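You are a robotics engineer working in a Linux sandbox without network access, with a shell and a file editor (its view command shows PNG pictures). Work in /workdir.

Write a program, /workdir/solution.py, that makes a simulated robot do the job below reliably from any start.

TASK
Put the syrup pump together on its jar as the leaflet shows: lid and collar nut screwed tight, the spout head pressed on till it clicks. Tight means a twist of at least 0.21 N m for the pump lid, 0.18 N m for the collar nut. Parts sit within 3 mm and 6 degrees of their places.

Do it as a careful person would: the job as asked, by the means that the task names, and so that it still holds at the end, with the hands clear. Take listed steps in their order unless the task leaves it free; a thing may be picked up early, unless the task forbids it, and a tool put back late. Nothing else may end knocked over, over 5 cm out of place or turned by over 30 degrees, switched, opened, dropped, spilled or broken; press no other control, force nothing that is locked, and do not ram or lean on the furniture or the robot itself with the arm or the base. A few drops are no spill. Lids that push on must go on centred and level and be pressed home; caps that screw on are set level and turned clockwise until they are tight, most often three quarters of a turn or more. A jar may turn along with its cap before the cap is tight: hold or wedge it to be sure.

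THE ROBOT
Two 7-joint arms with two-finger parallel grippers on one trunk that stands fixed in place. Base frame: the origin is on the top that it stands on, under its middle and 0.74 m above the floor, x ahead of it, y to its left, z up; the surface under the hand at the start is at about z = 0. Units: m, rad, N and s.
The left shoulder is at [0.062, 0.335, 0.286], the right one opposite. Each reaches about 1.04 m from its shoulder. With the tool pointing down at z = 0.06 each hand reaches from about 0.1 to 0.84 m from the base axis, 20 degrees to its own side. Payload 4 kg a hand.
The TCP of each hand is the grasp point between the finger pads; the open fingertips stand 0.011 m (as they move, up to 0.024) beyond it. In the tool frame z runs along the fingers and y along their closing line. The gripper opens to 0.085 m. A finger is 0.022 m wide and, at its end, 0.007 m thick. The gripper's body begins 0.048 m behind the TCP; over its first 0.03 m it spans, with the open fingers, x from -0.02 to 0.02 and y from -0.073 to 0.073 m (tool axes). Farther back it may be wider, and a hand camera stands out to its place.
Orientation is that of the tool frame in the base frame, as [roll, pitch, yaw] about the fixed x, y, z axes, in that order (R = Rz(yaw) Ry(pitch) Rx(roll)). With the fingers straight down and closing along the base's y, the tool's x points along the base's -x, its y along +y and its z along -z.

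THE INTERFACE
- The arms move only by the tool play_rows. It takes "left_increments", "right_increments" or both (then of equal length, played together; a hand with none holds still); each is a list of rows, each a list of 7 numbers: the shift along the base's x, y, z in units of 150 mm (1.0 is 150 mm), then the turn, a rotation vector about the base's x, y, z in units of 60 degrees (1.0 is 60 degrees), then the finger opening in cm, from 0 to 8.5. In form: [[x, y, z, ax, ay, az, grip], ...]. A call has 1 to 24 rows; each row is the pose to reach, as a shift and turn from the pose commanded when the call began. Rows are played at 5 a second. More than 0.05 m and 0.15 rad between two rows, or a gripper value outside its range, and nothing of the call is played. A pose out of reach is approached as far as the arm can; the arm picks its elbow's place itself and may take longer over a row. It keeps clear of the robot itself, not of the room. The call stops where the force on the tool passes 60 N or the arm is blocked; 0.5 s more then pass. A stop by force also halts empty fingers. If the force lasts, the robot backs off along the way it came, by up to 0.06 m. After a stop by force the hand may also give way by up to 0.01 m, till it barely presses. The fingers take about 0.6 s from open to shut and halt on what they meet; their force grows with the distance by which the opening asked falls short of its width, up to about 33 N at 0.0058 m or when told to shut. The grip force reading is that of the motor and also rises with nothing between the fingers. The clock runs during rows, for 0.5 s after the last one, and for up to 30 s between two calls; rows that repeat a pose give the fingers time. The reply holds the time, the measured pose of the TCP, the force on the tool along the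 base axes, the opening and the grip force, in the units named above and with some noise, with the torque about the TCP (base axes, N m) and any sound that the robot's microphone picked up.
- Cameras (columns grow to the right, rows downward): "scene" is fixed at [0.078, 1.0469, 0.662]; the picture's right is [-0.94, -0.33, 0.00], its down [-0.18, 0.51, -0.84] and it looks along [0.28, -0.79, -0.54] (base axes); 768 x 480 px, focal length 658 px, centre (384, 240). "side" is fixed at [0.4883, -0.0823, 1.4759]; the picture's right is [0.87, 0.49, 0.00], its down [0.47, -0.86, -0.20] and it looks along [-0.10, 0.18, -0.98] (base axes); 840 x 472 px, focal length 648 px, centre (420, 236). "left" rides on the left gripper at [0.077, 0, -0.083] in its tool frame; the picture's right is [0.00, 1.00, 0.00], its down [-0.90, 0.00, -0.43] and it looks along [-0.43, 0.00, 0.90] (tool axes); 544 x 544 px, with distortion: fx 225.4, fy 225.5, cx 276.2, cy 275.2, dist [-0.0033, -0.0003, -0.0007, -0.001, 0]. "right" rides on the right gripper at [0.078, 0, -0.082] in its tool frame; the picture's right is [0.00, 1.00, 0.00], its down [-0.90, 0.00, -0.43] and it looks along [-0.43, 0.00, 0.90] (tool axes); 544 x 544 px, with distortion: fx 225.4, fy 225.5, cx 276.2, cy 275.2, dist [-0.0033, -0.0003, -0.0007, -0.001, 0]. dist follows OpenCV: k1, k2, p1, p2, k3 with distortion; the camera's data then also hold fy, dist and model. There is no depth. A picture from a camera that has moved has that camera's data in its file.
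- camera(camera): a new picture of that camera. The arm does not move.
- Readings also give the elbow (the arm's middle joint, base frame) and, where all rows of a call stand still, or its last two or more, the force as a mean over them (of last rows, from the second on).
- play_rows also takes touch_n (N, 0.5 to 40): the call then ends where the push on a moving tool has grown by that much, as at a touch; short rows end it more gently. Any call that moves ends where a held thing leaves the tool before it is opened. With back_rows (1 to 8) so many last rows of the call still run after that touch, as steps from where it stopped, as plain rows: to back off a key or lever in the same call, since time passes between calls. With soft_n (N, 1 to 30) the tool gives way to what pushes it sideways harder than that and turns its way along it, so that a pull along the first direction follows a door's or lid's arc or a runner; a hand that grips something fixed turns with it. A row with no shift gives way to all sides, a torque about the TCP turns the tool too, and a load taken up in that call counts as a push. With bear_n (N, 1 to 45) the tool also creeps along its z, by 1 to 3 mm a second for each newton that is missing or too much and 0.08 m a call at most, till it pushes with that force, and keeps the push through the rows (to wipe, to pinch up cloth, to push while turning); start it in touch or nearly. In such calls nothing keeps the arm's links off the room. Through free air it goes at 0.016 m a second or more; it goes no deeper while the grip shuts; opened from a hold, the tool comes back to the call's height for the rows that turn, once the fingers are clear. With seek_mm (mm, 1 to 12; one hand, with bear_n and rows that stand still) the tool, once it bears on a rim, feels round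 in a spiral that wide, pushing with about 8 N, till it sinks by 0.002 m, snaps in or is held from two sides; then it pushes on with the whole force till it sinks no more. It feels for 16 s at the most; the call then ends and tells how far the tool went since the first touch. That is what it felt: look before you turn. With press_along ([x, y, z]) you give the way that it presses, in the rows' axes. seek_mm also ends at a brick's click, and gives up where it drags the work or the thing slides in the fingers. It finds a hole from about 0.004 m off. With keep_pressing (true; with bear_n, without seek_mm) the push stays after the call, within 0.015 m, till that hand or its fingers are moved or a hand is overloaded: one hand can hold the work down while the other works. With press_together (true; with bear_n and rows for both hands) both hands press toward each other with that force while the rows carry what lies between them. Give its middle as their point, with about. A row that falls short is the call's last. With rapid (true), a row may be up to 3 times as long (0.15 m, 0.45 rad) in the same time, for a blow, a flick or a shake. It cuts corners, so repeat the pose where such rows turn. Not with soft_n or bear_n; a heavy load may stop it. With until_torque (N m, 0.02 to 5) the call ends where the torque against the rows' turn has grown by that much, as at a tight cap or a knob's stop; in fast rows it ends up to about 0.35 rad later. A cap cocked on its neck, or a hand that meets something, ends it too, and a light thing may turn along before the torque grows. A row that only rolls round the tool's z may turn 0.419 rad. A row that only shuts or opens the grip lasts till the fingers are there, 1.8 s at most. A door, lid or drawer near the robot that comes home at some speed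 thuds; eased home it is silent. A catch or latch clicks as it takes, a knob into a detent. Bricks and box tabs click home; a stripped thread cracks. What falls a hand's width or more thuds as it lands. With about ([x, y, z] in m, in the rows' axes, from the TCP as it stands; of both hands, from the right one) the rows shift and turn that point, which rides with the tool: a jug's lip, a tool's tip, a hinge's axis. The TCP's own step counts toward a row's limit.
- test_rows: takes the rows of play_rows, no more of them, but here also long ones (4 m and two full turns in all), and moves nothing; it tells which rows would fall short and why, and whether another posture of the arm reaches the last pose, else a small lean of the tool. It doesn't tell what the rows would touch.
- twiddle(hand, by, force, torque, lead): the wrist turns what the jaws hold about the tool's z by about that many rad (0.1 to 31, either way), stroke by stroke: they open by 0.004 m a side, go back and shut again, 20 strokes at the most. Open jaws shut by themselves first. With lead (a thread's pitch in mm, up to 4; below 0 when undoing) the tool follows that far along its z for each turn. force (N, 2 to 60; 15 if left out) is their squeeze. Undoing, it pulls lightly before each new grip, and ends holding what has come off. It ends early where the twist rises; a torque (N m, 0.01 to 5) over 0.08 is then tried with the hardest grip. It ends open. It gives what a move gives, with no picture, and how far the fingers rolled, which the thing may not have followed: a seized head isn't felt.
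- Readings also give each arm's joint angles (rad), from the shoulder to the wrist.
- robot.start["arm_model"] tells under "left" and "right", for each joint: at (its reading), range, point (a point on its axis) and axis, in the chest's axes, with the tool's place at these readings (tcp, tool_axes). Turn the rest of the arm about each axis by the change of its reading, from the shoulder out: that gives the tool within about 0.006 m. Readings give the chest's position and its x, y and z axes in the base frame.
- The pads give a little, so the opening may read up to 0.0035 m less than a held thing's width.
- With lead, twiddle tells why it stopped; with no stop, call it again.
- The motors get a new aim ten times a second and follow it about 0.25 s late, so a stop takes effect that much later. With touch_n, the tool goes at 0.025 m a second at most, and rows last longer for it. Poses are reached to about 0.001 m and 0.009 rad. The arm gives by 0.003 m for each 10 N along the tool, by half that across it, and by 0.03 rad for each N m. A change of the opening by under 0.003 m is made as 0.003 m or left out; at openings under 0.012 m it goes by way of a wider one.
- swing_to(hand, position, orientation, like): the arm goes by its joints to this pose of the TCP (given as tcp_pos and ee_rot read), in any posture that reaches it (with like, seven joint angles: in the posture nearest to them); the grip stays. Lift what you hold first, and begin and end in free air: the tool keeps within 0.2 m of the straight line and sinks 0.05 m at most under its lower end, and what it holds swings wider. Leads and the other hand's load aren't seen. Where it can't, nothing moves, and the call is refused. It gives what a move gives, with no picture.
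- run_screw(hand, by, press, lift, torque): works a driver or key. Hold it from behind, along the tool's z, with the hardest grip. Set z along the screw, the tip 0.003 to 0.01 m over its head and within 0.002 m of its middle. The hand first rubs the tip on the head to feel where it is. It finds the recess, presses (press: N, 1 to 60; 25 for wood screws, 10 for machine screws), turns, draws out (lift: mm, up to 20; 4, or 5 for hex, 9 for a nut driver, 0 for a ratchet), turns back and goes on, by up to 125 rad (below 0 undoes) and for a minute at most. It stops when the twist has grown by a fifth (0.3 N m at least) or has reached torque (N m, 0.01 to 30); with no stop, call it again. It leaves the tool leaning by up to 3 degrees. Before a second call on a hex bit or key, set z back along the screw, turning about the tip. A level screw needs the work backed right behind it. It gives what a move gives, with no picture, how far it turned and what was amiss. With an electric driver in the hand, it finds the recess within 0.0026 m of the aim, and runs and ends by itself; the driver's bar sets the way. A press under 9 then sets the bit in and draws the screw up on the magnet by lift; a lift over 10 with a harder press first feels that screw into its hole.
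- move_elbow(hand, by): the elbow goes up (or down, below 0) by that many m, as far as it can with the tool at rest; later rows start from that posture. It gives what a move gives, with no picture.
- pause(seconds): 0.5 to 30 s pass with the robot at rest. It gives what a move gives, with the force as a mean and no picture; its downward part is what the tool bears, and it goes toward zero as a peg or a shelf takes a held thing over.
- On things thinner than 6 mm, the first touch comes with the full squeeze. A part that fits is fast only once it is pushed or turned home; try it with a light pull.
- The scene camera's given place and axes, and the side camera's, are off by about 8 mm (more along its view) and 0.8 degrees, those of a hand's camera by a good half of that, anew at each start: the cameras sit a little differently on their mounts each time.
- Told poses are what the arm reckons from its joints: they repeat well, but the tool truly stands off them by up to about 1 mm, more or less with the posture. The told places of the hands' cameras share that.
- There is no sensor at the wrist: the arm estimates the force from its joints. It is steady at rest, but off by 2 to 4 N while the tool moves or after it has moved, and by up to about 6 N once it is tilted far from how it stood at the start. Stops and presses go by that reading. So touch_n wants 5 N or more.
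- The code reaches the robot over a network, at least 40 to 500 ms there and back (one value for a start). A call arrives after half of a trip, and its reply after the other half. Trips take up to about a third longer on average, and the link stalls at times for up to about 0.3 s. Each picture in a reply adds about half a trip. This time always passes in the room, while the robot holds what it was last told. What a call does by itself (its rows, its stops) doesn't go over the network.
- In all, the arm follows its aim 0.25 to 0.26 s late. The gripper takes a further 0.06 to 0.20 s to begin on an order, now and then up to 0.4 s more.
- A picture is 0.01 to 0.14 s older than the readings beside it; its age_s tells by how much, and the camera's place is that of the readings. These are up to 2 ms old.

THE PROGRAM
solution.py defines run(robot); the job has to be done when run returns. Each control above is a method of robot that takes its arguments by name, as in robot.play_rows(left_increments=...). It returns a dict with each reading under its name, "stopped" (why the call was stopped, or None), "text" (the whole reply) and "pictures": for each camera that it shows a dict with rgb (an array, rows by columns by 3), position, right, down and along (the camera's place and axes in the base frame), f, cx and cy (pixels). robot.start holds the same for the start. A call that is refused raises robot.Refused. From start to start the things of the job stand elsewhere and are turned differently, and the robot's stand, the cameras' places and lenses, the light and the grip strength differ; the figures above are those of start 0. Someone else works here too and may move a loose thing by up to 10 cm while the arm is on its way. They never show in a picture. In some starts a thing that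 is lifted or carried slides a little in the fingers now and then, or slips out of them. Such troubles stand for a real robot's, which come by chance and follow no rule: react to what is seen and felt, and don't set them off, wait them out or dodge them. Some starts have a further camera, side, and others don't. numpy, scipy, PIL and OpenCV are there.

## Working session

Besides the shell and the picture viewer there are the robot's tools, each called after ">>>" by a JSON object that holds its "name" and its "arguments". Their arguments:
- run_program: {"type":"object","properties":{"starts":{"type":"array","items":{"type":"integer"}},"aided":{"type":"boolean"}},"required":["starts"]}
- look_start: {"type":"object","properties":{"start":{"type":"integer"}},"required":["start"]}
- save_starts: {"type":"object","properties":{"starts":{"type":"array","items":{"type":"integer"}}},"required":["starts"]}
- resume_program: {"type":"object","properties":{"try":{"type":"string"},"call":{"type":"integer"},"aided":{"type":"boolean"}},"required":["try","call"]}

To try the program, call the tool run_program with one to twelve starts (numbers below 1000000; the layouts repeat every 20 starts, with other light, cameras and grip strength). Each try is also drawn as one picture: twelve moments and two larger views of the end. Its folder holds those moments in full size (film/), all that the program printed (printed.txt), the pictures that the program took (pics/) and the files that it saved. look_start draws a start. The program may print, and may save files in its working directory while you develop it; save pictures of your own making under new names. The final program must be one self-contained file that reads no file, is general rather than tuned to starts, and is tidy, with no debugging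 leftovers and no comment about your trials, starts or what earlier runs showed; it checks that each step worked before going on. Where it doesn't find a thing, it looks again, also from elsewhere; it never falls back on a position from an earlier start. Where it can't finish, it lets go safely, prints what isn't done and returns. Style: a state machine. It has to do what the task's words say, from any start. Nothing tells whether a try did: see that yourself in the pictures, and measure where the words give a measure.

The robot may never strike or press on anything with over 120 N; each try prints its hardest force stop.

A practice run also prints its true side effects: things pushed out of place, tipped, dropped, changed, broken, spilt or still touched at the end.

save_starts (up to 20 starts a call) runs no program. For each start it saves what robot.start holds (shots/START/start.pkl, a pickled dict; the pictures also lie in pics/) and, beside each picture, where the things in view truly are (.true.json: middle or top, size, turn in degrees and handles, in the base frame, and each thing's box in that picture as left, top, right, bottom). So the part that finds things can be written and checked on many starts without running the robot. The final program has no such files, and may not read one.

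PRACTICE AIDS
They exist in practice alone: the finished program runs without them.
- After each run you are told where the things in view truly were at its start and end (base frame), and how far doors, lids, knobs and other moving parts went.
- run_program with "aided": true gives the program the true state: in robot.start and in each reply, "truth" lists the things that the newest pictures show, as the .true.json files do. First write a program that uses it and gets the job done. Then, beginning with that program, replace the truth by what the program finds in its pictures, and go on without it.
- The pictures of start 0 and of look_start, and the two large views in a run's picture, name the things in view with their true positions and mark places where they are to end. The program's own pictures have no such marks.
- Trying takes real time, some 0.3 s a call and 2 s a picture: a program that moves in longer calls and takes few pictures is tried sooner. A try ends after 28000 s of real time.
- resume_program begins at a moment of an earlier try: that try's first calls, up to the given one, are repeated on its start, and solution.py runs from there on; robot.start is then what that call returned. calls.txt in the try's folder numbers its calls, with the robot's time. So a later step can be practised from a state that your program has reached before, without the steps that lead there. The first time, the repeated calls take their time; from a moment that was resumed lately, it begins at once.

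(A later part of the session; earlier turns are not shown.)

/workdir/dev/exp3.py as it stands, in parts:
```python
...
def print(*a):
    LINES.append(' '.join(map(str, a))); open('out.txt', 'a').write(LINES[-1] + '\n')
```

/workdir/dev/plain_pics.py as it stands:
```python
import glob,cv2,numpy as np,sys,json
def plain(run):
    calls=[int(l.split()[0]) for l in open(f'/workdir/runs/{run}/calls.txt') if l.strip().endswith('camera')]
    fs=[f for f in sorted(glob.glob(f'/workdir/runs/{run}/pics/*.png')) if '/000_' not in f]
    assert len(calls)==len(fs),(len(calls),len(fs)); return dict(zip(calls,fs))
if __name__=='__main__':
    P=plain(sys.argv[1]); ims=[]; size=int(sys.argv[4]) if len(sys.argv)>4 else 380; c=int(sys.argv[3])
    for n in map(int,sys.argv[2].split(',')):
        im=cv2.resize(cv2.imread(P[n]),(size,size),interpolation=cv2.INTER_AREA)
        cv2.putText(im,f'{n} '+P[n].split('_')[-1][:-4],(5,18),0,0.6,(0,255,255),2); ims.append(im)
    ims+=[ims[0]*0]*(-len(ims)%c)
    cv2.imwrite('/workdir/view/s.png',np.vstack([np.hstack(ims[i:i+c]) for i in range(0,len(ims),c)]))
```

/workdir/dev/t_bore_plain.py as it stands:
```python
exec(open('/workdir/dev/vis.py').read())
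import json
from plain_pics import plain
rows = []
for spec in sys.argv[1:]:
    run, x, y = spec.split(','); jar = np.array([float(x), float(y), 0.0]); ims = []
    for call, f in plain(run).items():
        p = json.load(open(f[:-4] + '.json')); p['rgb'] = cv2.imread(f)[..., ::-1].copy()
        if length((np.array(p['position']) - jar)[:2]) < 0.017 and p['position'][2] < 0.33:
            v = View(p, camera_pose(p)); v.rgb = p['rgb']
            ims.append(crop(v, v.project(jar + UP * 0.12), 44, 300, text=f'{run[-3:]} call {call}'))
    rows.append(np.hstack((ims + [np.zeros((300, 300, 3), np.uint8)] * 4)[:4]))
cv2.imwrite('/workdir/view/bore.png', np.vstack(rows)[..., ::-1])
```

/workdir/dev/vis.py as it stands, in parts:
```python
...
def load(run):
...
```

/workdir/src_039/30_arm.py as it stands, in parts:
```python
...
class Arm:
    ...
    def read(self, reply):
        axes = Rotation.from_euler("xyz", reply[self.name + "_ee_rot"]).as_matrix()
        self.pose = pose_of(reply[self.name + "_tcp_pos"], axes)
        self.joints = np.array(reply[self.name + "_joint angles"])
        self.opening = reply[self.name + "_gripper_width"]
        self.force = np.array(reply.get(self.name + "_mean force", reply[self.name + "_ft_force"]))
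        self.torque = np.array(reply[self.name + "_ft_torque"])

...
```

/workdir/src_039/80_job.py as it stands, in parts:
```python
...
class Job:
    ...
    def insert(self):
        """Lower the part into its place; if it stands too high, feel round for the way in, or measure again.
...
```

View /workdir/view/bore.png

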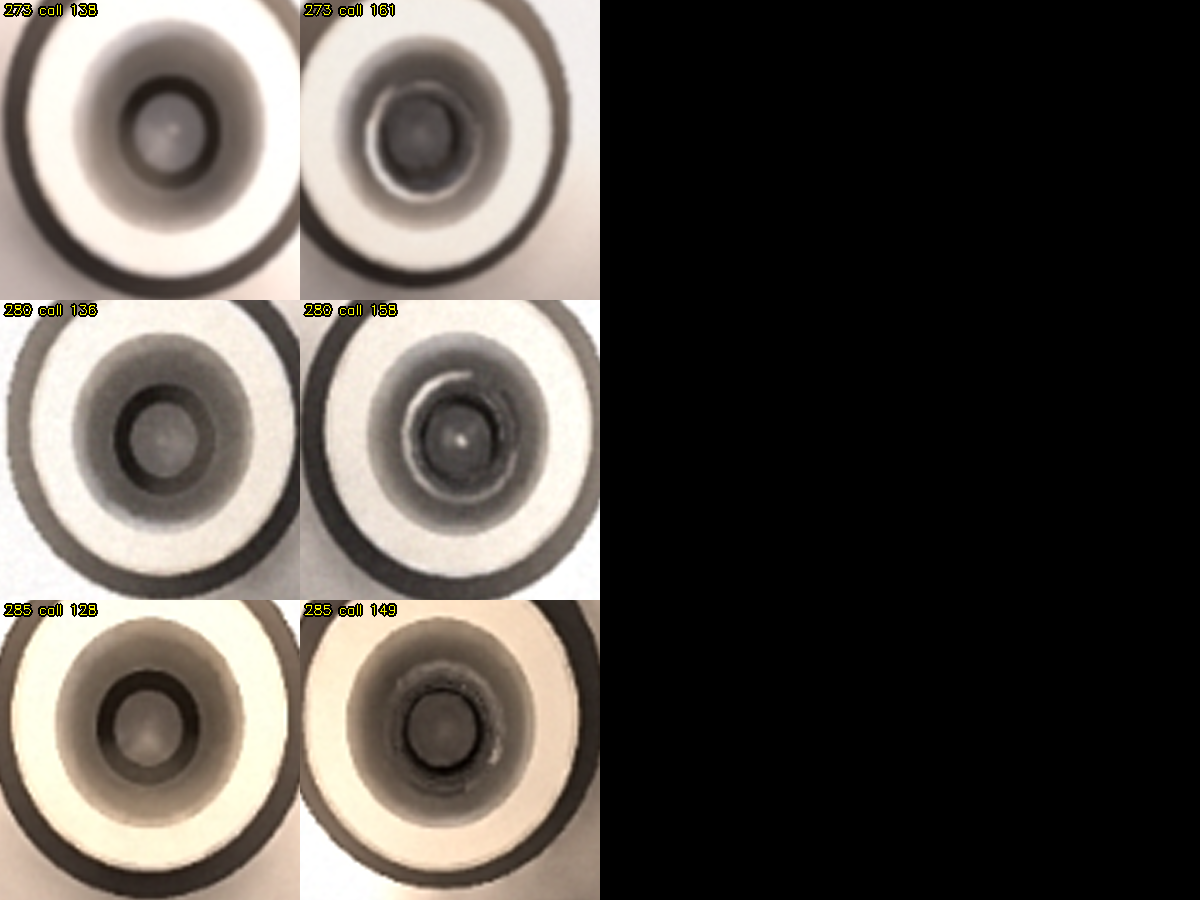

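>>> {"name": "run_program", "arguments": {"starts": [291,292,293,294,295,296,297,298,299,381,382,383]}}

```text
start 291: the program ran to its end; ended at 660 s after 343 calls; force stops 0; side effects: none; picture: runs/056_start291/film.png
truly, at the start (base frame, m): syrup jar middle [0.34, 0.076, 0.058], turned -95.0 degrees; pump barrel middle [0.397, -0.227, 0.016], turned 49.0 degrees; valve ball middle [0.246, -0.231, 0.007], turned -121.0 degrees; pump spring middle [0.439, -0.031, 0.023], turned -173.0 degrees; pump plunger middle [0.463, -0.24, 0.054], turned -109.0 degrees; guide bush middle [0.176, -0.007, 0.013], turned 178.0 degrees; portion ring middle [0.333, -0.111, 0.008], turned 120.0 degrees; pump lid middle [0.36, 0.278, 0.022], turned -81.0 degrees; collar nut middle [0.192, 0.116, 0.014], turned 48.0 degrees; spout head middle [0.177, 0.433, 0.013], turned 117.0 degrees; drain rack middle [0.472, -0.217, 0.027], turned -109.0 degrees
truly, at the end (base frame, m): syrup jar middle [0.34, 0.076, 0.058], turned -95.0 degrees; pump barrel middle [0.341, 0.076, 0.088], turned -120.0 degrees; pump spring middle [0.342, 0.076, 0.109], turned 174.0 degrees; pump plunger middle [0.341, 0.076, 0.177], turned -104.0 degrees; guide bush middle [0.341, 0.076, 0.162], turned 176.0 degrees; portion ring middle [0.341, 0.076, 0.182], turned 106.0 degrees; pump lid middle [0.34, 0.076, 0.127], turned 108.0 degrees; collar nut middle [0.34, 0.076, 0.15], turned 13.0 degrees; spout head middle [0.338, 0.044, 0.223], turned -95.0 degrees
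the pump is put together

start 292: the program ran to its end; ended at 636 s after 326 calls; force stops 0; side effects: none; picture: runs/056_start292/film.png
truly, at the start (base frame, m): syrup jar middle [0.448, -0.124, 0.058], turned 80.0 degrees; pump barrel middle [0.257, -0.122, 0.016], turned -2.0 degrees; valve ball middle [0.247, -0.03, 0.015], turned 36.0 degrees; pump spring middle [0.392, 0.19, 0.023], turned -53.0 degrees; pump plunger middle [0.225, -0.08, 0.054], turned -144.0 degrees; guide bush middle [0.621, -0.039, 0.013], turned -103.0 degrees; portion ring middle [0.517, 0.127, 0.008], turned 164.0 degrees; pump lid middle [0.736, -0.102, 0.022], turned 69.0 degrees; collar nut middle [0.421, 0.04, 0.014], turned -56.0 degrees; spout head middle [0.549, 0.219, 0.013], turned 13.0 degrees; leaflet middle [0.623, -0.339, 0.133], turned -177.0 degrees; drain rack middle [0.245, -0.065, 0.027], turned -144.0 degrees
truly, at the end (base frame, m): syrup jar middle [0.448, -0.123, 0.058], turned 80.0 degrees; pump barrel middle [0.447, -0.123, 0.088], turned 40.0 degrees; valve ball middle [0.447, -0.123, 0.091], turned 26.0 degrees; pump spring middle [0.447, -0.123, 0.109], turned -23.0 degrees; pump plunger middle [0.447, -0.123, 0.177], turned -157.0 degrees; guide bush middle [0.447, -0.123, 0.162], turned -134.0 degrees; portion ring middle [0.447, -0.123, 0.182], turned 140.0 degrees; pump lid middle [0.448, -0.123, 0.127], turned -86.0 degrees; collar nut middle [0.448, -0.123, 0.15], turned -87.0 degrees; spout head middle [0.453, -0.091, 0.223], turned 79.0 degrees
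the pump is put together

start 293: the program ran to its end; ended at 605 s after 330 calls; force stops 0; side effects: none; picture: runs/056_start293/film.png
truly, at the start (base frame, m): syrup jar middle [0.531, 0.027, 0.058], turned 167.0 degrees; pump barrel middle [0.376, -0.184, 0.014], turned -140.0 degrees; valve ball middle [0.24, -0.05, 0.007], turned 110.0 degrees; pump spring middle [0.317, 0.079, 0.023], turned -89.0 degrees; pump plunger middle [0.176, -0.153, 0.054], turned -170.0 degrees; guide bush middle [0.442, -0.187, 0.013], turned -39.0 degrees; portion ring middle [0.37, 0.022, 0.008], turned -17.0 degrees; pump lid middle [0.745, -0.063, 0.022], turned 95.0 degrees; collar nut middle [0.474, -0.106, 0.014], turned -17.0 degrees; spout head middle [0.674, 0.14, 0.013], turned -97.0 degrees; drain rack middle [0.201, -0.149, 0.027], turned -170.0 degrees
truly, at the end (base frame, m): syrup jar middle [0.531, 0.027, 0.058], turned 167.0 degrees; pump barrel middle [0.53, 0.026, 0.088], turned -119.0 degrees; valve ball middle [0.53, 0.026, 0.091], turned 16.0 degrees; pump spring middle [0.531, 0.026, 0.109], turned -37.0 degrees; pump plunger middle [0.531, 0.026, 0.177], turned 95.0 degrees; guide bush middle [0.531, 0.026, 0.162], turned 21.0 degrees; portion ring middle [0.53, 0.026, 0.182], turned 28.0 degrees; pump lid middle [0.531, 0.027, 0.127], turned -59.0 degrees; collar nut middle [0.531, 0.027, 0.15], turned 15.0 degrees; spout head middle [0.499, 0.032, 0.223], turned 168.0 degrees
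the pump is put together

start 294: the program ran to its end; ended at 657 s after 365 calls; force stops 0; side effects: none; picture: runs/056_start294/film.png
truly, at the start (base frame, m): syrup jar middle [0.171, 0.081, 0.058], turned 98.0 degrees; pump barrel middle [0.482, -0.011, 0.014], turned -170.0 degrees; valve ball middle [0.192, -0.025, 0.007], turned -128.0 degrees; pump spring middle [0.201, -0.107, 0.023], turned -161.0 degrees; pump plunger middle [0.451, -0.096, 0.054], turned -57.0 degrees; guide bush middle [0.273, -0.215, 0.013], turned 63.0 degrees; portion ring middle [0.44, -0.241, 0.008], turned 176.0 degrees; pump lid middle [0.337, 0.393, 0.022], turned 157.0 degrees; collar nut middle [0.205, 0.235, 0.014], turned 26.0 degrees; spout head middle [0.295, 0.18, 0.013], turned 101.0 degrees; drain rack middle [0.438, -0.074, 0.027], turned -57.0 degrees; leaflet middle [0.636, 0.44, 0.133], turned -92.0 degrees
truly, at the end (base frame, m): syrup jar middle [0.171, 0.08, 0.058], turned 98.0 degrees; pump barrel middle [0.171, 0.08, 0.088], turned -84.0 degrees; valve ball middle [0.171, 0.08, 0.091], turned 115.0 degrees; pump spring middle [0.17, 0.079, 0.109], turned -114.0 degrees; pump plunger middle [0.171, 0.08, 0.177], turned -32.0 degrees; guide bush middle [0.171, 0.08, 0.162], turned 64.0 degrees; portion ring middle [0.17, 0.08, 0.182], turned 117.0 degrees; pump lid middle [0.171, 0.08, 0.127], turned -65.0 degrees; collar nut middle [0.171, 0.08, 0.15], turned 23.0 degrees; spout head middle [0.167, 0.112, 0.224], turned 96.0 degrees
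approach: the spout head is not where it was
the pump is put together

start 295: the program ran to its end; ended at 720 s after 396 calls; force stops 0; side effects: none; picture: runs/056_start295/film.png
truly, at the start (base frame, m): syrup jar middle [0.265, 0.141, 0.058], turned 114.0 degrees; pump barrel middle [0.275, -0.241, 0.014], turned -91.0 degrees; valve ball middle [0.239, -0.18, 0.007], turned 149.0 degrees; pump spring middle [0.254, 0.005, 0.023], turned 11.0 degrees; pump plunger middle [0.347, -0.146, 0.054], turned -91.0 degrees; guide bush middle [0.425, 0.015, 0.013], turned 78.0 degrees; portion ring middle [0.21, -0.059, 0.008], turned -70.0 degrees; pump lid middle [0.319, 0.351, 0.022], turned -107.0 degrees; collar nut middle [0.114, 0.129, 0.014], turned 116.0 degrees; spout head middle [0.177, 0.345, 0.013], turned 32.0 degrees; leaflet middle [0.546, 0.347, 0.133], turned -87.0 degrees; drain rack middle [0.348, -0.121, 0.027], turned -91.0 degrees
truly, at the end (base frame, m): syrup jar middle [0.263, 0.14, 0.058], turned 114.0 degrees; pump barrel middle [0.262, 0.14, 0.088], turned -153.0 degrees; valve ball middle [0.262, 0.14, 0.091], turned -144.0 degrees; pump spring middle [0.263, 0.14, 0.109], turned 17.0 degrees; pump plunger middle [0.263, 0.14, 0.177], turned -133.0 degrees; guide bush middle [0.263, 0.139, 0.162], turned 39.0 degrees; portion ring middle [0.263, 0.14, 0.182], turned -70.0 degrees; pump lid middle [0.263, 0.14, 0.127], turned 79.0 degrees; collar nut middle [0.263, 0.14, 0.15], turned 81.0 degrees; spout head middle [0.249, 0.169, 0.223], turned 115.0 degrees
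approach: the guide bush is not where it was
the pump is put together

start 296: the program ran to its end; ended at 750 s after 377 calls; force stops 0; side effects: none; picture: runs/056_start296/film.png
truly, at the start (base frame, m): syrup jar middle [0.372, 0.016, 0.058], turned -86.0 degrees; pump barrel middle [0.473, -0.094, 0.014], turned -161.0 degrees; valve ball middle [0.367, -0.154, 0.007], turned 32.0 degrees; pump spring middle [0.203, -0.203, 0.023], turned 76.0 degrees; pump plunger middle [0.419, -0.251, 0.054], turned -86.0 degrees; guide bush middle [0.176, 0.05, 0.013], turned 151.0 degrees; portion ring middle [0.503, -0.01, 0.008], turned -14.0 degrees; pump lid middle [0.335, 0.231, 0.022], turned 112.0 degrees; collar nut middle [0.227, -0.083, 0.014], turned 43.0 degrees; spout head middle [0.196, 0.419, 0.013], turned 76.0 degrees; drain rack middle [0.417, -0.226, 0.027], turned -86.0 degrees; leaflet middle [0.64, 0.304, 0.133], turned -86.0 degrees
truly, at the end (base frame, m): syrup jar middle [0.372, 0.016, 0.058], turned -86.0 degrees; pump barrel middle [0.372, 0.017, 0.088], turned -39.0 degrees; valve ball middle [0.372, 0.017, 0.091], turned 73.0 degrees; pump spring middle [0.372, 0.017, 0.109], turned 12.0 degrees; pump plunger middle [0.371, 0.017, 0.177], turned -75.0 degrees; guide bush middle [0.372, 0.017, 0.162], turned -149.0 degrees; portion ring middle [0.372, 0.017, 0.182], turned -15.0 degrees; pump lid middle [0.372, 0.016, 0.127], turned -133.0 degrees; collar nut middle [0.372, 0.016, 0.15], turned 66.0 degrees; spout head middle [0.373, -0.015, 0.224], turned -87.0 degrees
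approach: the portion ring is not where it was
the pump is put together

start 297: the program ran to its end; ended at 722 s after 373 calls; force stops 0; side effects: none; picture: runs/056_start297/film.png
truly, at the start (base frame, m): syrup jar middle [0.471, 0.139, 0.058], turned 170.0 degrees; pump barrel middle [0.327, 0.178, 0.014], turned -39.0 degrees; valve ball middle [0.473, -0.045, 0.007], turned 117.0 degrees; pump spring middle [0.153, -0.007, 0.023], turned -78.0 degrees; pump plunger middle [0.366, -0.094, 0.054], turned -92.0 degrees; guide bush middle [0.169, -0.082, 0.013], turned -132.0 degrees; portion ring middle [0.226, -0.177, 0.008], turned -40.0 degrees; pump lid middle [0.397, 0.359, 0.022], turned -95.0 degrees; collar nut middle [0.278, 0.318, 0.014], turned 55.0 degrees; spout head middle [0.091, 0.442, 0.013], turned 165.0 degrees; drain rack middle [0.367, -0.069, 0.027], turned -92.0 degrees; leaflet middle [0.615, 0.512, 0.133], turned -92.0 degrees
truly, at the end (base frame, m): syrup jar middle [0.471, 0.14, 0.058], turned 170.0 degrees; pump barrel middle [0.471, 0.14, 0.088], turned -27.0 degrees; pump spring middle [0.471, 0.141, 0.109], turned -47.0 degrees; pump plunger middle [0.472, 0.141, 0.177], turned -106.0 degrees; guide bush middle [0.472, 0.14, 0.162], turned -72.0 degrees; portion ring middle [0.472, 0.141, 0.182], turned 52.0 degrees; pump lid middle [0.471, 0.14, 0.127], turned 25.0 degrees; collar nut middle [0.471, 0.14, 0.15], turned 82.0 degrees; spout head middle [0.44, 0.145, 0.223], turned 172.0 degrees
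approach: the spout head is not where it was
the pump is put together

start 298: the program ran to its end; ended at 647 s after 353 calls; force stops 0; side effects: none; picture: runs/056_start298/film.png
truly, at the start (base frame, m): syrup jar middle [0.373, 0.254, 0.058], turned -96.0 degrees; pump barrel middle [0.3, 0.072, 0.014], turned 151.0 degrees; valve ball middle [0.207, 0.108, 0.007], turned -166.0 degrees; pump spring middle [0.47, -0.113, 0.023], turned 27.0 degrees; pump plunger middle [0.276, -0.156, 0.054], turned -97.0 degrees; guide bush middle [0.414, -0.015, 0.013], turned 87.0 degrees; portion ring middle [0.217, 0.076, 0.008], turned -14.0 degrees; pump lid middle [0.367, 0.44, 0.022], turned 94.0 degrees; collar nut middle [0.176, 0.009, 0.014], turned -116.0 degrees; spout head middle [0.19, 0.355, 0.013], turned 30.0 degrees; leaflet middle [0.609, 0.334, 0.133], turned -103.0 degrees; drain rack middle [0.279, -0.131, 0.027], turned -97.0 degrees
truly, at the end (base frame, m): syrup jar middle [0.372, 0.253, 0.058], turned -96.0 degrees; pump barrel middle [0.372, 0.253, 0.088], turned 142.0 degrees; valve ball middle [0.372, 0.253, 0.091], turned -90.0 degrees; pump spring middle [0.372, 0.253, 0.109], turned 7.0 degrees; pump plunger middle [0.372, 0.253, 0.177], turned -105.0 degrees; guide bush middle [0.372, 0.254, 0.162], turned 86.0 degrees; portion ring middle [0.372, 0.253, 0.182], turned -14.0 degrees; pump lid middle [0.372, 0.253, 0.127], turned -71.0 degrees; collar nut middle [0.372, 0.253, 0.15], turned -140.0 degrees; spout head middle [0.368, 0.221, 0.224], turned -97.0 degrees; leaflet middle [0.609, 0.334, 0.133], turned -103.0 degrees
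the pump is put together

start 299: the program ran to its end; ended at 1463 s after 700 calls; force stops 0; side effects: none; picture: runs/056_start299/film.png
truly, at the start (base frame, m): syrup jar middle [0.291, 0.055, 0.058], turned 89.0 degrees; pump barrel middle [0.388, -0.062, 0.016], turned 171.0 degrees; valve ball middle [0.381, 0.043, 0.007], turned -34.0 degrees; pump spring middle [0.187, -0.032, 0.023], turned -119.0 degrees; pump plunger middle [0.35, -0.24, 0.054], turned -90.0 degrees; guide bush middle [0.135, -0.164, 0.013], turned 151.0 degrees; portion ring middle [0.547, -0.103, 0.008], turned -63.0 degrees; pump lid middle [0.293, 0.239, 0.022], turned 72.0 degrees; collar nut middle [0.133, 0.062, 0.014], turned 140.0 degrees; spout head middle [0.028, 0.222, 0.013], turned -149.0 degrees; leaflet middle [0.576, 0.237, 0.133], turned -80.0 degrees; drain rack middle [0.35, -0.215, 0.027], turned -90.0 degrees
truly, at the end (base frame, m): syrup jar middle [0.291, 0.055, 0.058], turned 89.0 degrees; pump barrel middle [0.29, 0.055, 0.088], turned -138.0 degrees; valve ball middle [0.29, 0.055, 0.091], turned -125.0 degrees; pump spring middle [0.291, 0.056, 0.109], turned -102.0 degrees; pump plunger middle [0.29, 0.056, 0.177], turned -96.0 degrees; guide bush middle [0.29, 0.056, 0.162], turned 107.0 degrees; portion ring middle [0.29, 0.056, 0.182], turned -94.0 degrees; pump lid middle [0.291, 0.055, 0.127], turned -102.0 degrees; collar nut middle [0.291, 0.055, 0.15], turned -161.0 degrees; spout head middle [0.29, 0.088, 0.224], turned 89.0 degrees; leaflet middle [0.576, 0.237, 0.133], turned -80.0 degrees
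align: a move ended early: stopped in row 7 (right hand): the held thing left the tool; the commanded pose is now the measured one
align: a move ended early: stopped in row 7 (left hand): the held thing left the tool; the commanded pose is now the measured one
the pump is put together

start 381: the program ran to its end; ended at 646 s after 341 calls; force stops 0; side effects: none; picture: runs/056_start381/film.png
truly, at the start (base frame, m): syrup jar middle [0.413, 0.131, 0.058], turned -116.0 degrees; pump barrel middle [0.251, -0.233, 0.016], turned 153.0 degrees; valve ball middle [0.172, 0.053, 0.007], turned 145.0 degrees; pump spring middle [0.269, 0.054, 0.023], turned -42.0 degrees; pump plunger middle [0.255, -0.145, 0.054], turned 155.0 degrees; guide bush middle [0.116, -0.2, 0.013], turned -56.0 degrees; portion ring middle [0.296, 0.003, 0.008], turned -2.0 degrees; pump lid middle [0.619, 0.045, 0.022], turned -53.0 degrees; collar nut middle [0.681, -0.132, 0.014], turned 79.0 degrees; spout head middle [0.799, 0.02, 0.013], turned 101.0 degrees; drain rack middle [0.277, -0.156, 0.027], turned 155.0 degrees; leaflet middle [0.665, -0.336, 0.133], turned 172.0 degrees
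truly, at the end (base frame, m): syrup jar middle [0.413, 0.133, 0.058], turned -116.0 degrees; pump barrel middle [0.413, 0.133, 0.088], turned -175.0 degrees; pump spring middle [0.413, 0.134, 0.109], turned -52.0 degrees; pump plunger middle [0.413, 0.134, 0.177], turned 88.0 degrees; guide bush middle [0.413, 0.134, 0.162], turned -179.0 degrees; portion ring middle [0.413, 0.134, 0.182], turned 12.0 degrees; pump lid middle [0.413, 0.133, 0.127], turned 138.0 degrees; collar nut middle [0.413, 0.133, 0.15], turned 133.0 degrees; spout head middle [0.399, 0.105, 0.224], turned -116.0 degrees
the pump is put together

start 382: the program ran to its end; ended at 693 s after 337 calls; force stops 0; side effects: none; picture: runs/056_start382/film.png
truly, at the start (base frame, m): syrup jar middle [0.484, 0.009, 0.058], turned -173.0 degrees; pump barrel middle [0.374, -0.157, 0.014], turned 127.0 degrees; valve ball middle [0.589, -0.192, 0.007], turned -43.0 degrees; pump spring middle [0.42, -0.2, 0.023], turned 19.0 degrees; pump plunger middle [0.216, -0.148, 0.054], turned -172.0 degrees; guide bush middle [0.081, 0.048, 0.013], turned 157.0 degrees; portion ring middle [0.308, -0.01, 0.008], turned 70.0 degrees; pump lid middle [0.725, -0.113, 0.022], turned -83.0 degrees; collar nut middle [0.593, 0.133, 0.014], turned -168.0 degrees; spout head middle [0.756, 0.004, 0.013], turned 1.0 degrees; drain rack middle [0.241, -0.144, 0.027], turned -172.0 degrees; leaflet middle [0.761, -0.334, 0.133], turned -176.0 degrees
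truly, at the end (base frame, m): syrup jar middle [0.484, 0.009, 0.058], turned -173.0 degrees; pump barrel middle [0.485, 0.009, 0.088], turned 111.0 degrees; valve ball middle [0.485, 0.009, 0.091], turned -132.0 degrees; pump spring middle [0.484, 0.009, 0.109], turned 109.0 degrees; pump plunger middle [0.485, 0.01, 0.177], turned -120.0 degrees; guide bush middle [0.485, 0.01, 0.162], turned -173.0 degrees; portion ring middle [0.485, 0.01, 0.182], turned 101.0 degrees; pump lid middle [0.484, 0.009, 0.127], turned 99.0 degrees; collar nut middle [0.484, 0.009, 0.15], turned 155.0 degrees; spout head middle [0.453, 0.006, 0.223], turned -173.0 degrees
the pump is put together

start 383: the program ran to its end; ended at 734 s after 370 calls; force stops 0; side effects: none; picture: runs/056_start383/film.png
truly, at the start (base frame, m): syrup jar middle [0.49, -0.107, 0.058], turned 8.0 degrees; pump barrel middle [0.174, -0.17, 0.014], turned -80.0 degrees; pump spring middle [0.48, 0.006, 0.023], turned -69.0 degrees; pump plunger middle [0.171, -0.016, 0.054], turned 160.0 degrees; guide bush middle [0.472, 0.126, 0.013], turned 81.0 degrees; portion ring middle [0.33, 0.127, 0.008], turned 128.0 degrees; pump lid middle [0.7, -0.103, 0.022], turned 31.0 degrees; collar nut middle [0.589, 0.195, 0.014], turned 30.0 degrees; spout head middle [0.83, -0.029, 0.013], turned -75.0 degrees; leaflet middle [0.796, -0.325, 0.133], turned 177.0 degrees; drain rack middle [0.195, -0.024, 0.027], turned 160.0 degrees
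truly, at the end (base frame, m): syrup jar middle [0.489, -0.106, 0.058], turned 8.0 degrees; pump barrel middle [0.489, -0.106, 0.088], turned 0.0 degrees; pump spring middle [0.488, -0.106, 0.109], turned -88.0 degrees; pump plunger middle [0.489, -0.106, 0.177], turned 109.0 degrees; guide bush middle [0.489, -0.107, 0.162], turned 81.0 degrees; portion ring middle [0.489, -0.107, 0.182], turned 159.0 degrees; pump lid middle [0.489, -0.106, 0.127], turned -120.0 degrees; collar nut middle [0.489, -0.106, 0.15], turned -46.0 degrees; spout head middle [0.52, -0.102, 0.224], turned 8.0 degrees
the pump is put together
```

```bash
cd /workdir && export OMP_NUM_THREADS=1 && python3 dev/t_bore_plain.py 056_start291,0.34,0.076 056_start297,0.471,0.14 056_start381,0.413,0.133 056_start383,0.489,-0.106 && python3 - <<'E'
import sys,json; sys.path.insert(0,'dev')
from plain_pics import plain
import numpy as np
P=plain('056_start299')
for n,f in P.items():
    p=json.load(open(f[:-4]+'.json')); print(n,f.split('_')[-1][0],np.round(np.array(p['position'])*1000).astype(int).tolist(),'%.1f'%p['along'][2],end=' | ')
E
```

```text
3 r [282, -221, 445] -0.9 | 6 r [330, -123, 445] -0.9 | 9 r [457, -240, 445] -0.9 | 12 r [300, -276, 445] -0.9 | 15 l [282, 220, 444] -0.9 | 18 l [329, 123, 444] -0.9 | 21 l [456, 241, 444] -0.9 | 24 l [299, 278, 443] -0.9 | 28 l [370, 209, 174] -0.8 | 31 l [393, 201, 131] -0.8 | 38 l [351, 66, 246] -0.8 | 41 l [385, 31, 231] -0.8 | 48 l [397, 27, 257] -0.8 | 51 l [328, -11, 300] -0.9 | 54 l [327, -10, 266] -0.9 | 81 l [219, 86, 272] -0.9 | 86 r [425, 43, 169] -0.8 | 89 r [423, 38, 170] -0.8 | 92 r [420, 66, 128] -0.8 | 99 r [350, 13, 364] -0.6 | 108 r [223, 94, 293] -0.9 | 112 l [493, 12, 139] -0.6 | 115 l [506, 11, 91] -0.6 | 122 l [402, 55, 237] -0.6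 | 130 l [289, 59, 271] -0.9 | 133 l [261, -41, 203] -0.9 | 136 l [260, -40, 168] -0.9 | 143 l [366, 56, 309] -0.9 | 151 l [288, 60, 271] -0.9 | 155 r [429, -216, 238] -0.8 | 158 r [453, -210, 196] -0.8 | 165 r [386, 82, 329] -0.8 | 172 r [396, 85, 333] -0.8 | 175 r [178, -89, 177] -0.8 | 178 r [188, -69, 133] -0.8 | 185 r [389, 56, 342] -0.8 | 192 r [401, 56, 297] -0.8 | 196 l [86, 108, 186] -0.9 | 199 l [59, 84, 151] -0.9 | 206 l [234, 2, 358] -0.9 | 213 l [237, 1, 311] -0.9 | 216 l [329, -12, 340] -0.9 | 219 l [329, -10, 305] -0.9 | 264 l [214, 43, 308] -0.9 | 268 l [525, -125, 190] -1.0 | 271 l [565, -135, 160] -1.0 | 278 l [290, 7, 370] -1.0 | 285 l [290, 22, 350] -1.0 | 288 l [487, 56, 334] -0.9 | 291 l [93, 57, 334] -0.9 | 295 l [290, 252, 334] -0.9 | 299 r [451, -130, 331] -0.9 | 303 l [471, 224, 329] -0.9 | 308 r [29, 135, 164] -0.8 | 311 r [-2, 141, 124] -0.8 | 322 r [283, -219, 444] -0.9 | 325 r [330, -123, 445] -0.9 | 328 r [457, -240, 444] -0.9 | 331 r [300, -276, 445] -0.9 | 336 l [283, 221, 444] -0.9 | 339 l [329, 123, 444] -0.9 | 342 l [457, 241, 444] -0.9 | 345 l [299, 277, 445] -0.9 | 349 r [486, 56, 335] -0.9 | 352 r [426, -85, 335] -0.9 | 356 l [462, 234, 329] -0.9 | 360 l [155, 96, 140] -0.6 | 363 l [156, 84, 92] -0.6 | 371 l [271, 323, 159] -0.7 | 382 r [283, -219, 444] -0.9 | 385 r [330, -123, 445] -0.9 | 388 r [457, -240, 445] -0.9 | 391 r [300, -276, 445] -0.9 | 396 l [283, 220, 444] -0.9 | 400 l [330, 276, 445] -0.9 | 403 l [456, 240, 444] -0.9 | 406 l [300, 124, 444] -0.9 | 410 r [487, 56, 335] -0.9 | 413 r [429, -82, 335] -0.9 | 417 l [459, 236, 329] -0.9 | 422 r [153, 165, 94] -0.3 | 425 r [180, 148, 54] -0.3 | 432 r [570, -173, 168] -0.9 | 441 r [548, -80, 184] -0.9 | 444 r [575, -109, 157] -0.9 | 451 r [581, -225, 107] -0.5 | 461 r [283, -219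, 445] -0.9 | 464 r [330, -122, 445] -0.9 | 467 r [457, -240, 445] -0.9 | 470 r [300, -276, 445] -0.9 | 475 l [282, 221, 443] -0.9 | 478 l [329, 124, 444] -0.9 | 481 l [456, 241, 443] -0.9 | 484 l [300, 278, 444] -0.9 | 488 r [487, 56, 335] -0.9 | 491 r [427, -84, 335] -0.9 | 495 l [461, 233, 328] -0.9 | 499 l [569, -174, 181] -0.9 | 502 l [596, -197, 146] -0.9 | 516 r [283, -219, 445] -0.9 | 519 r [329, -122, 445] -0.9 | 522 r [457, -239, 445] -0.9 | 525 r [300, -276, 445] -0.9 | 529 l [283, 220, 444] -0.9 | 533 l [330, 277, 444] -0.9 | 536 l [457, 240, 443] -0.9 | 539 l [300, 123, 444] -0.9 | 542 l [486, 57, 334] -0.9 | 546 l [92, 56, 333] -0.9 | 550 l [290, 253, 334] -0.9 | 554 r [455, -127, 330] -0.9 | 558 l [467, 228, 329] -0.9 | 562 r [466, -151, 105] -0.3 | 565 r [467, -148, 55] -0.3 | 572 r [588, -160, 168] -0.9 | 581 r [283, -219, 445] -0.9 | 584 r [329, -122, 445] -0.9 | 587 r [457, -239, 445] -0.9 | 590 r [300, -276, 445] -0.9 | 594 l [282, 221, 443] -0.9 | 598 l [330, 277, 443] -0.9 | 601 l [456, 240, 444] -0.9 | 604 l [299, 124, 443] -0.9 | 608 r [486, 57, 336] -0.9 | 611 r [426, -85, 335] -0.9 | 615 l [461, 233, 328] -0.9 | 619 r [635, -116, 183] -0.9 | 622 r [668, -137, 151] -0.9 | 629 r [623, -239, 117] -0.5 | 639 r [284, -219, 445] -0.9 | 642 r [330, -123, 445] -0.9 | 645 r [457, -239, 445] -0.9 | 648 r [300, -277, 445] -0.9 | 652 l [283, 220, 444] -0.9 | 656 l [329, 278, 444] -0.9 | 659 l [456, 240, 444] -0.9 | 662 l [299, 124, 444] -0.9 | 666 r [486, 56, 336] -0.9 | 669 r [426, -84, 336] -0.9 | 673 l [462, 235, 328] -0.9 | 677 r [577, -169, 182] -0.9 | 680 r [609, -184, 147] -0.9 | 687 r [311, 130, 355] -0.9 | 696 r [308, 130, 369] -0.9 | 699 r [287, 57, 352] -0.9 | 
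```

View /workdir/view/bore.png

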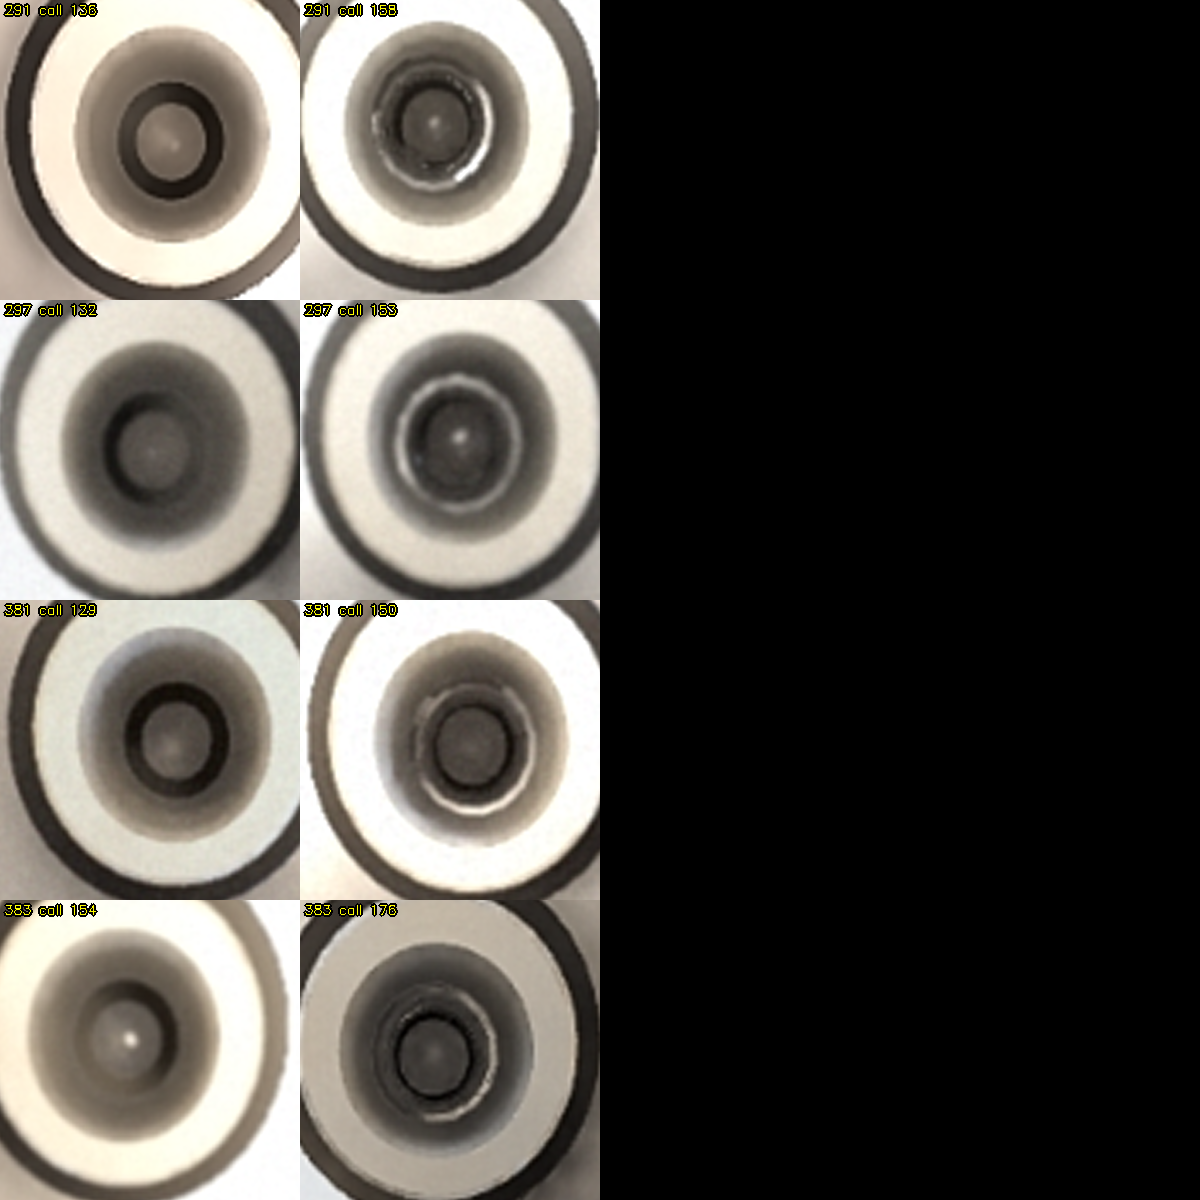

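View /workdir/runs/056_start299/film.png

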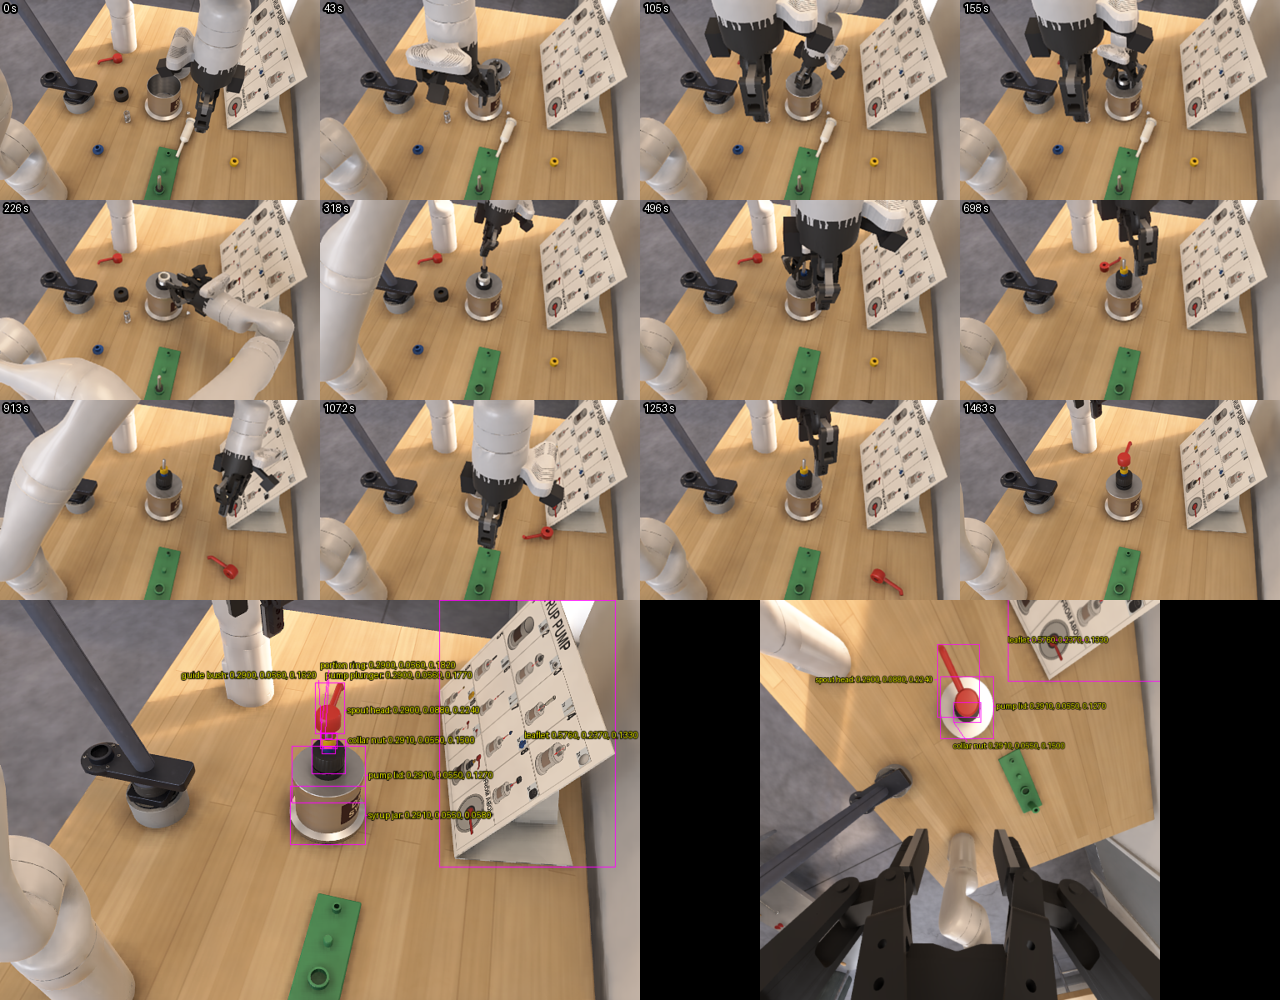

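```bash
cd /workdir && export OMP_NUM_THREADS=1 && python3 - <<'E'
import glob,os,collections
by=collections.defaultdict(list)
for d in sorted(glob.glob('runs/*_start*')):
    r=os.path.basename(d); n=int(r.split('start')[1])
    if int(r[:3])<25 or 300<=n<380 or not os.path.exists(d+'/printed.txt'): continue
    t=open(d+'/printed.txt').read(); k=sum(('left the tool' in l or 'slipped out' in l) and l.split(':')[0] in ('align','set_down','lift','insert') for l in t.splitlines())
    by[n%20].append(f'{n}:{k}' if k else '.')
for l in range(20): print(l,' '.join(by[l]))
E
python3 - <<'E'
import sys,json; sys.path.insert(0,'/workdir/dev')
from plain_pics import plain
import numpy as np
P=plain('053_start279')
for n,f in P.items():
    p=json.load(open(f[:-4]+'.json'))
    if abs(p['position'][2]-0.445)>0.003: print(n,f.split('_')[-1][0],np.round(np.array(p['position'])*1000).astype(int).tolist(),end=' | ')
    else: print(n,'S',end=' ')
E
sed -n 308,322p runs/056_start299/calls.txt; sed -n 499,516p runs/056_start299/calls.txt; python3 dev/plain_pics.py 056_start299 308,311,360,363,371,422,425,432,441,451,499,502 4 400
```

```text
0 . . . . . . .
1 . 181:2 . . 221:1 . . . .
2 . . . . . . . .
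3 163:2 . . 3:1 223:3 . . . . . . . .
4 . . 184:1 . . . 244:1 264:2 .
5 . . . 205:3 . . . .
6 . . . . . . . . .
7 . . . . . . . .
8 . . . . . . . .
9 . . . . . . . .
10 . . . . . 230:2 . . .
11 . . . . . . . .
12 132:1 152:3 . 172:1 . 212:1 . . . .
13 133:1 . . . . . . . . .
14 . . . . . . . . . . .
15 . . . . 215:1 . . . .
16 . 156:1 . . . . . . . . .
17 . . . . . . . . . . . . .
18 138:1 158:1 . . . 238:1 . . .
19 139:1 . . . . . . . 279:2 299:2
5 S 8 S 11 S 14 S 17 S 20 S 23 S 26 S 30 l [374, 210, 174] | 33 l [398, 202, 130] | 40 l [353, 63, 246] | 43 l [390, 26, 229] | 52 l [401, 26, 258] | 55 l [239, -1, 300] | 58 l [237, -1, 266] | 90 l [222, 86, 272] | 94 l [428, 50, 170] | 97 l [427, 78, 129] | 105 l [235, 10, 379] | 114 l [359, 93, 291] | 117 l [500, 41, 140] | 120 l [514, 41, 92] | 127 l [407, 54, 237] | 135 l [296, 55, 270] | 138 l [216, -105, 203] | 141 l [216, -104, 168] | 148 l [331, -13, 310] | 156 l [294, 52, 271] | 160 r [432, -220, 237] | 163 r [455, -212, 195] | 174 S 178 S 181 S 184 S 189 S 192 S 195 S 198 S 202 r [537, -262, 120] | 205 r [502, -250, 154] | 208 r [516, -260, 110] | 211 r [524, -267, 130] | 214 r [529, -269, 83] | 226 S 230 S 233 S 236 S 240 S 244 S 247 S 250 S 254 r [536, -270, 119] | 257 r [539, -271, 62] | 260 r [435, -201, 182] | 263 r [496, -240, 160] | 266 r [490, -237, 160] | 269 r [509, -250, 115] | 276 r [348, -113, 367] | 279 r [350, -3, 356] | 290 r [252, 122, 358] | 293 r [177, -92, 177] | 296 r [192, -69, 134] | 303 r [394, 56, 343] | 310 r [407, 54, 297] | 315 l [59, 78, 186] | 318 l [59, 78, 151] | 325 l [219, 33, 359] | 332 l [218, 35, 312] | 335 l [271, 19, 341] | 338 l [253, -13, 306] | 384 l [223, 90, 308] | 387 l [530, -130, 190] | 390 l [568, -139, 162] | 397 l [292, 6, 370] | 404 l [293, 18, 350] | 407 l [489, 53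, 334] | 411 l [429, -90, 334] | 414 l [432, 192, 334] | 419 r [32, 133, 162] | 422 r [0, 139, 123] | 429 r [242, 146, 332] | 438 r [235, 158, 343] | 441 r [291, 53, 352] | 308 617.9 s camera
309 620.9 s play_rows
310 621.8 s play_rows
311 622.0 s camera
312 623.4 s play_rows
313 625.3 s play_rows
314 626.8 s play_rows
315 627.7 s play_rows
316 630.7 s play_rows
317 631.6 s play_rows
318 633.1 s play_rows
319 634.2 s play_rows
320 637.4 s play_rows
321 638.3 s play_rows
322 638.6 s camera
499 1034.1 s camera
500 1036.7 s play_rows
501 1037.6 s play_rows
502 1037.8 s camera
503 1039.5 s play_rows
504 1041.4 s play_rows
505 1042.9 s play_rows
506 1044.0 s play_rows
507 1045.4 s play_rows
508 1048.4 s play_rows
509 1049.3 s play_rows
510 1050.8 s play_rows
511 1051.9 s play_rows
512 1054.9 s play_rows
513 1060.6 s play_rows
514 1062.2 s play_rows
515 1063.2 s play_rows
516 1063.4 s camera
```

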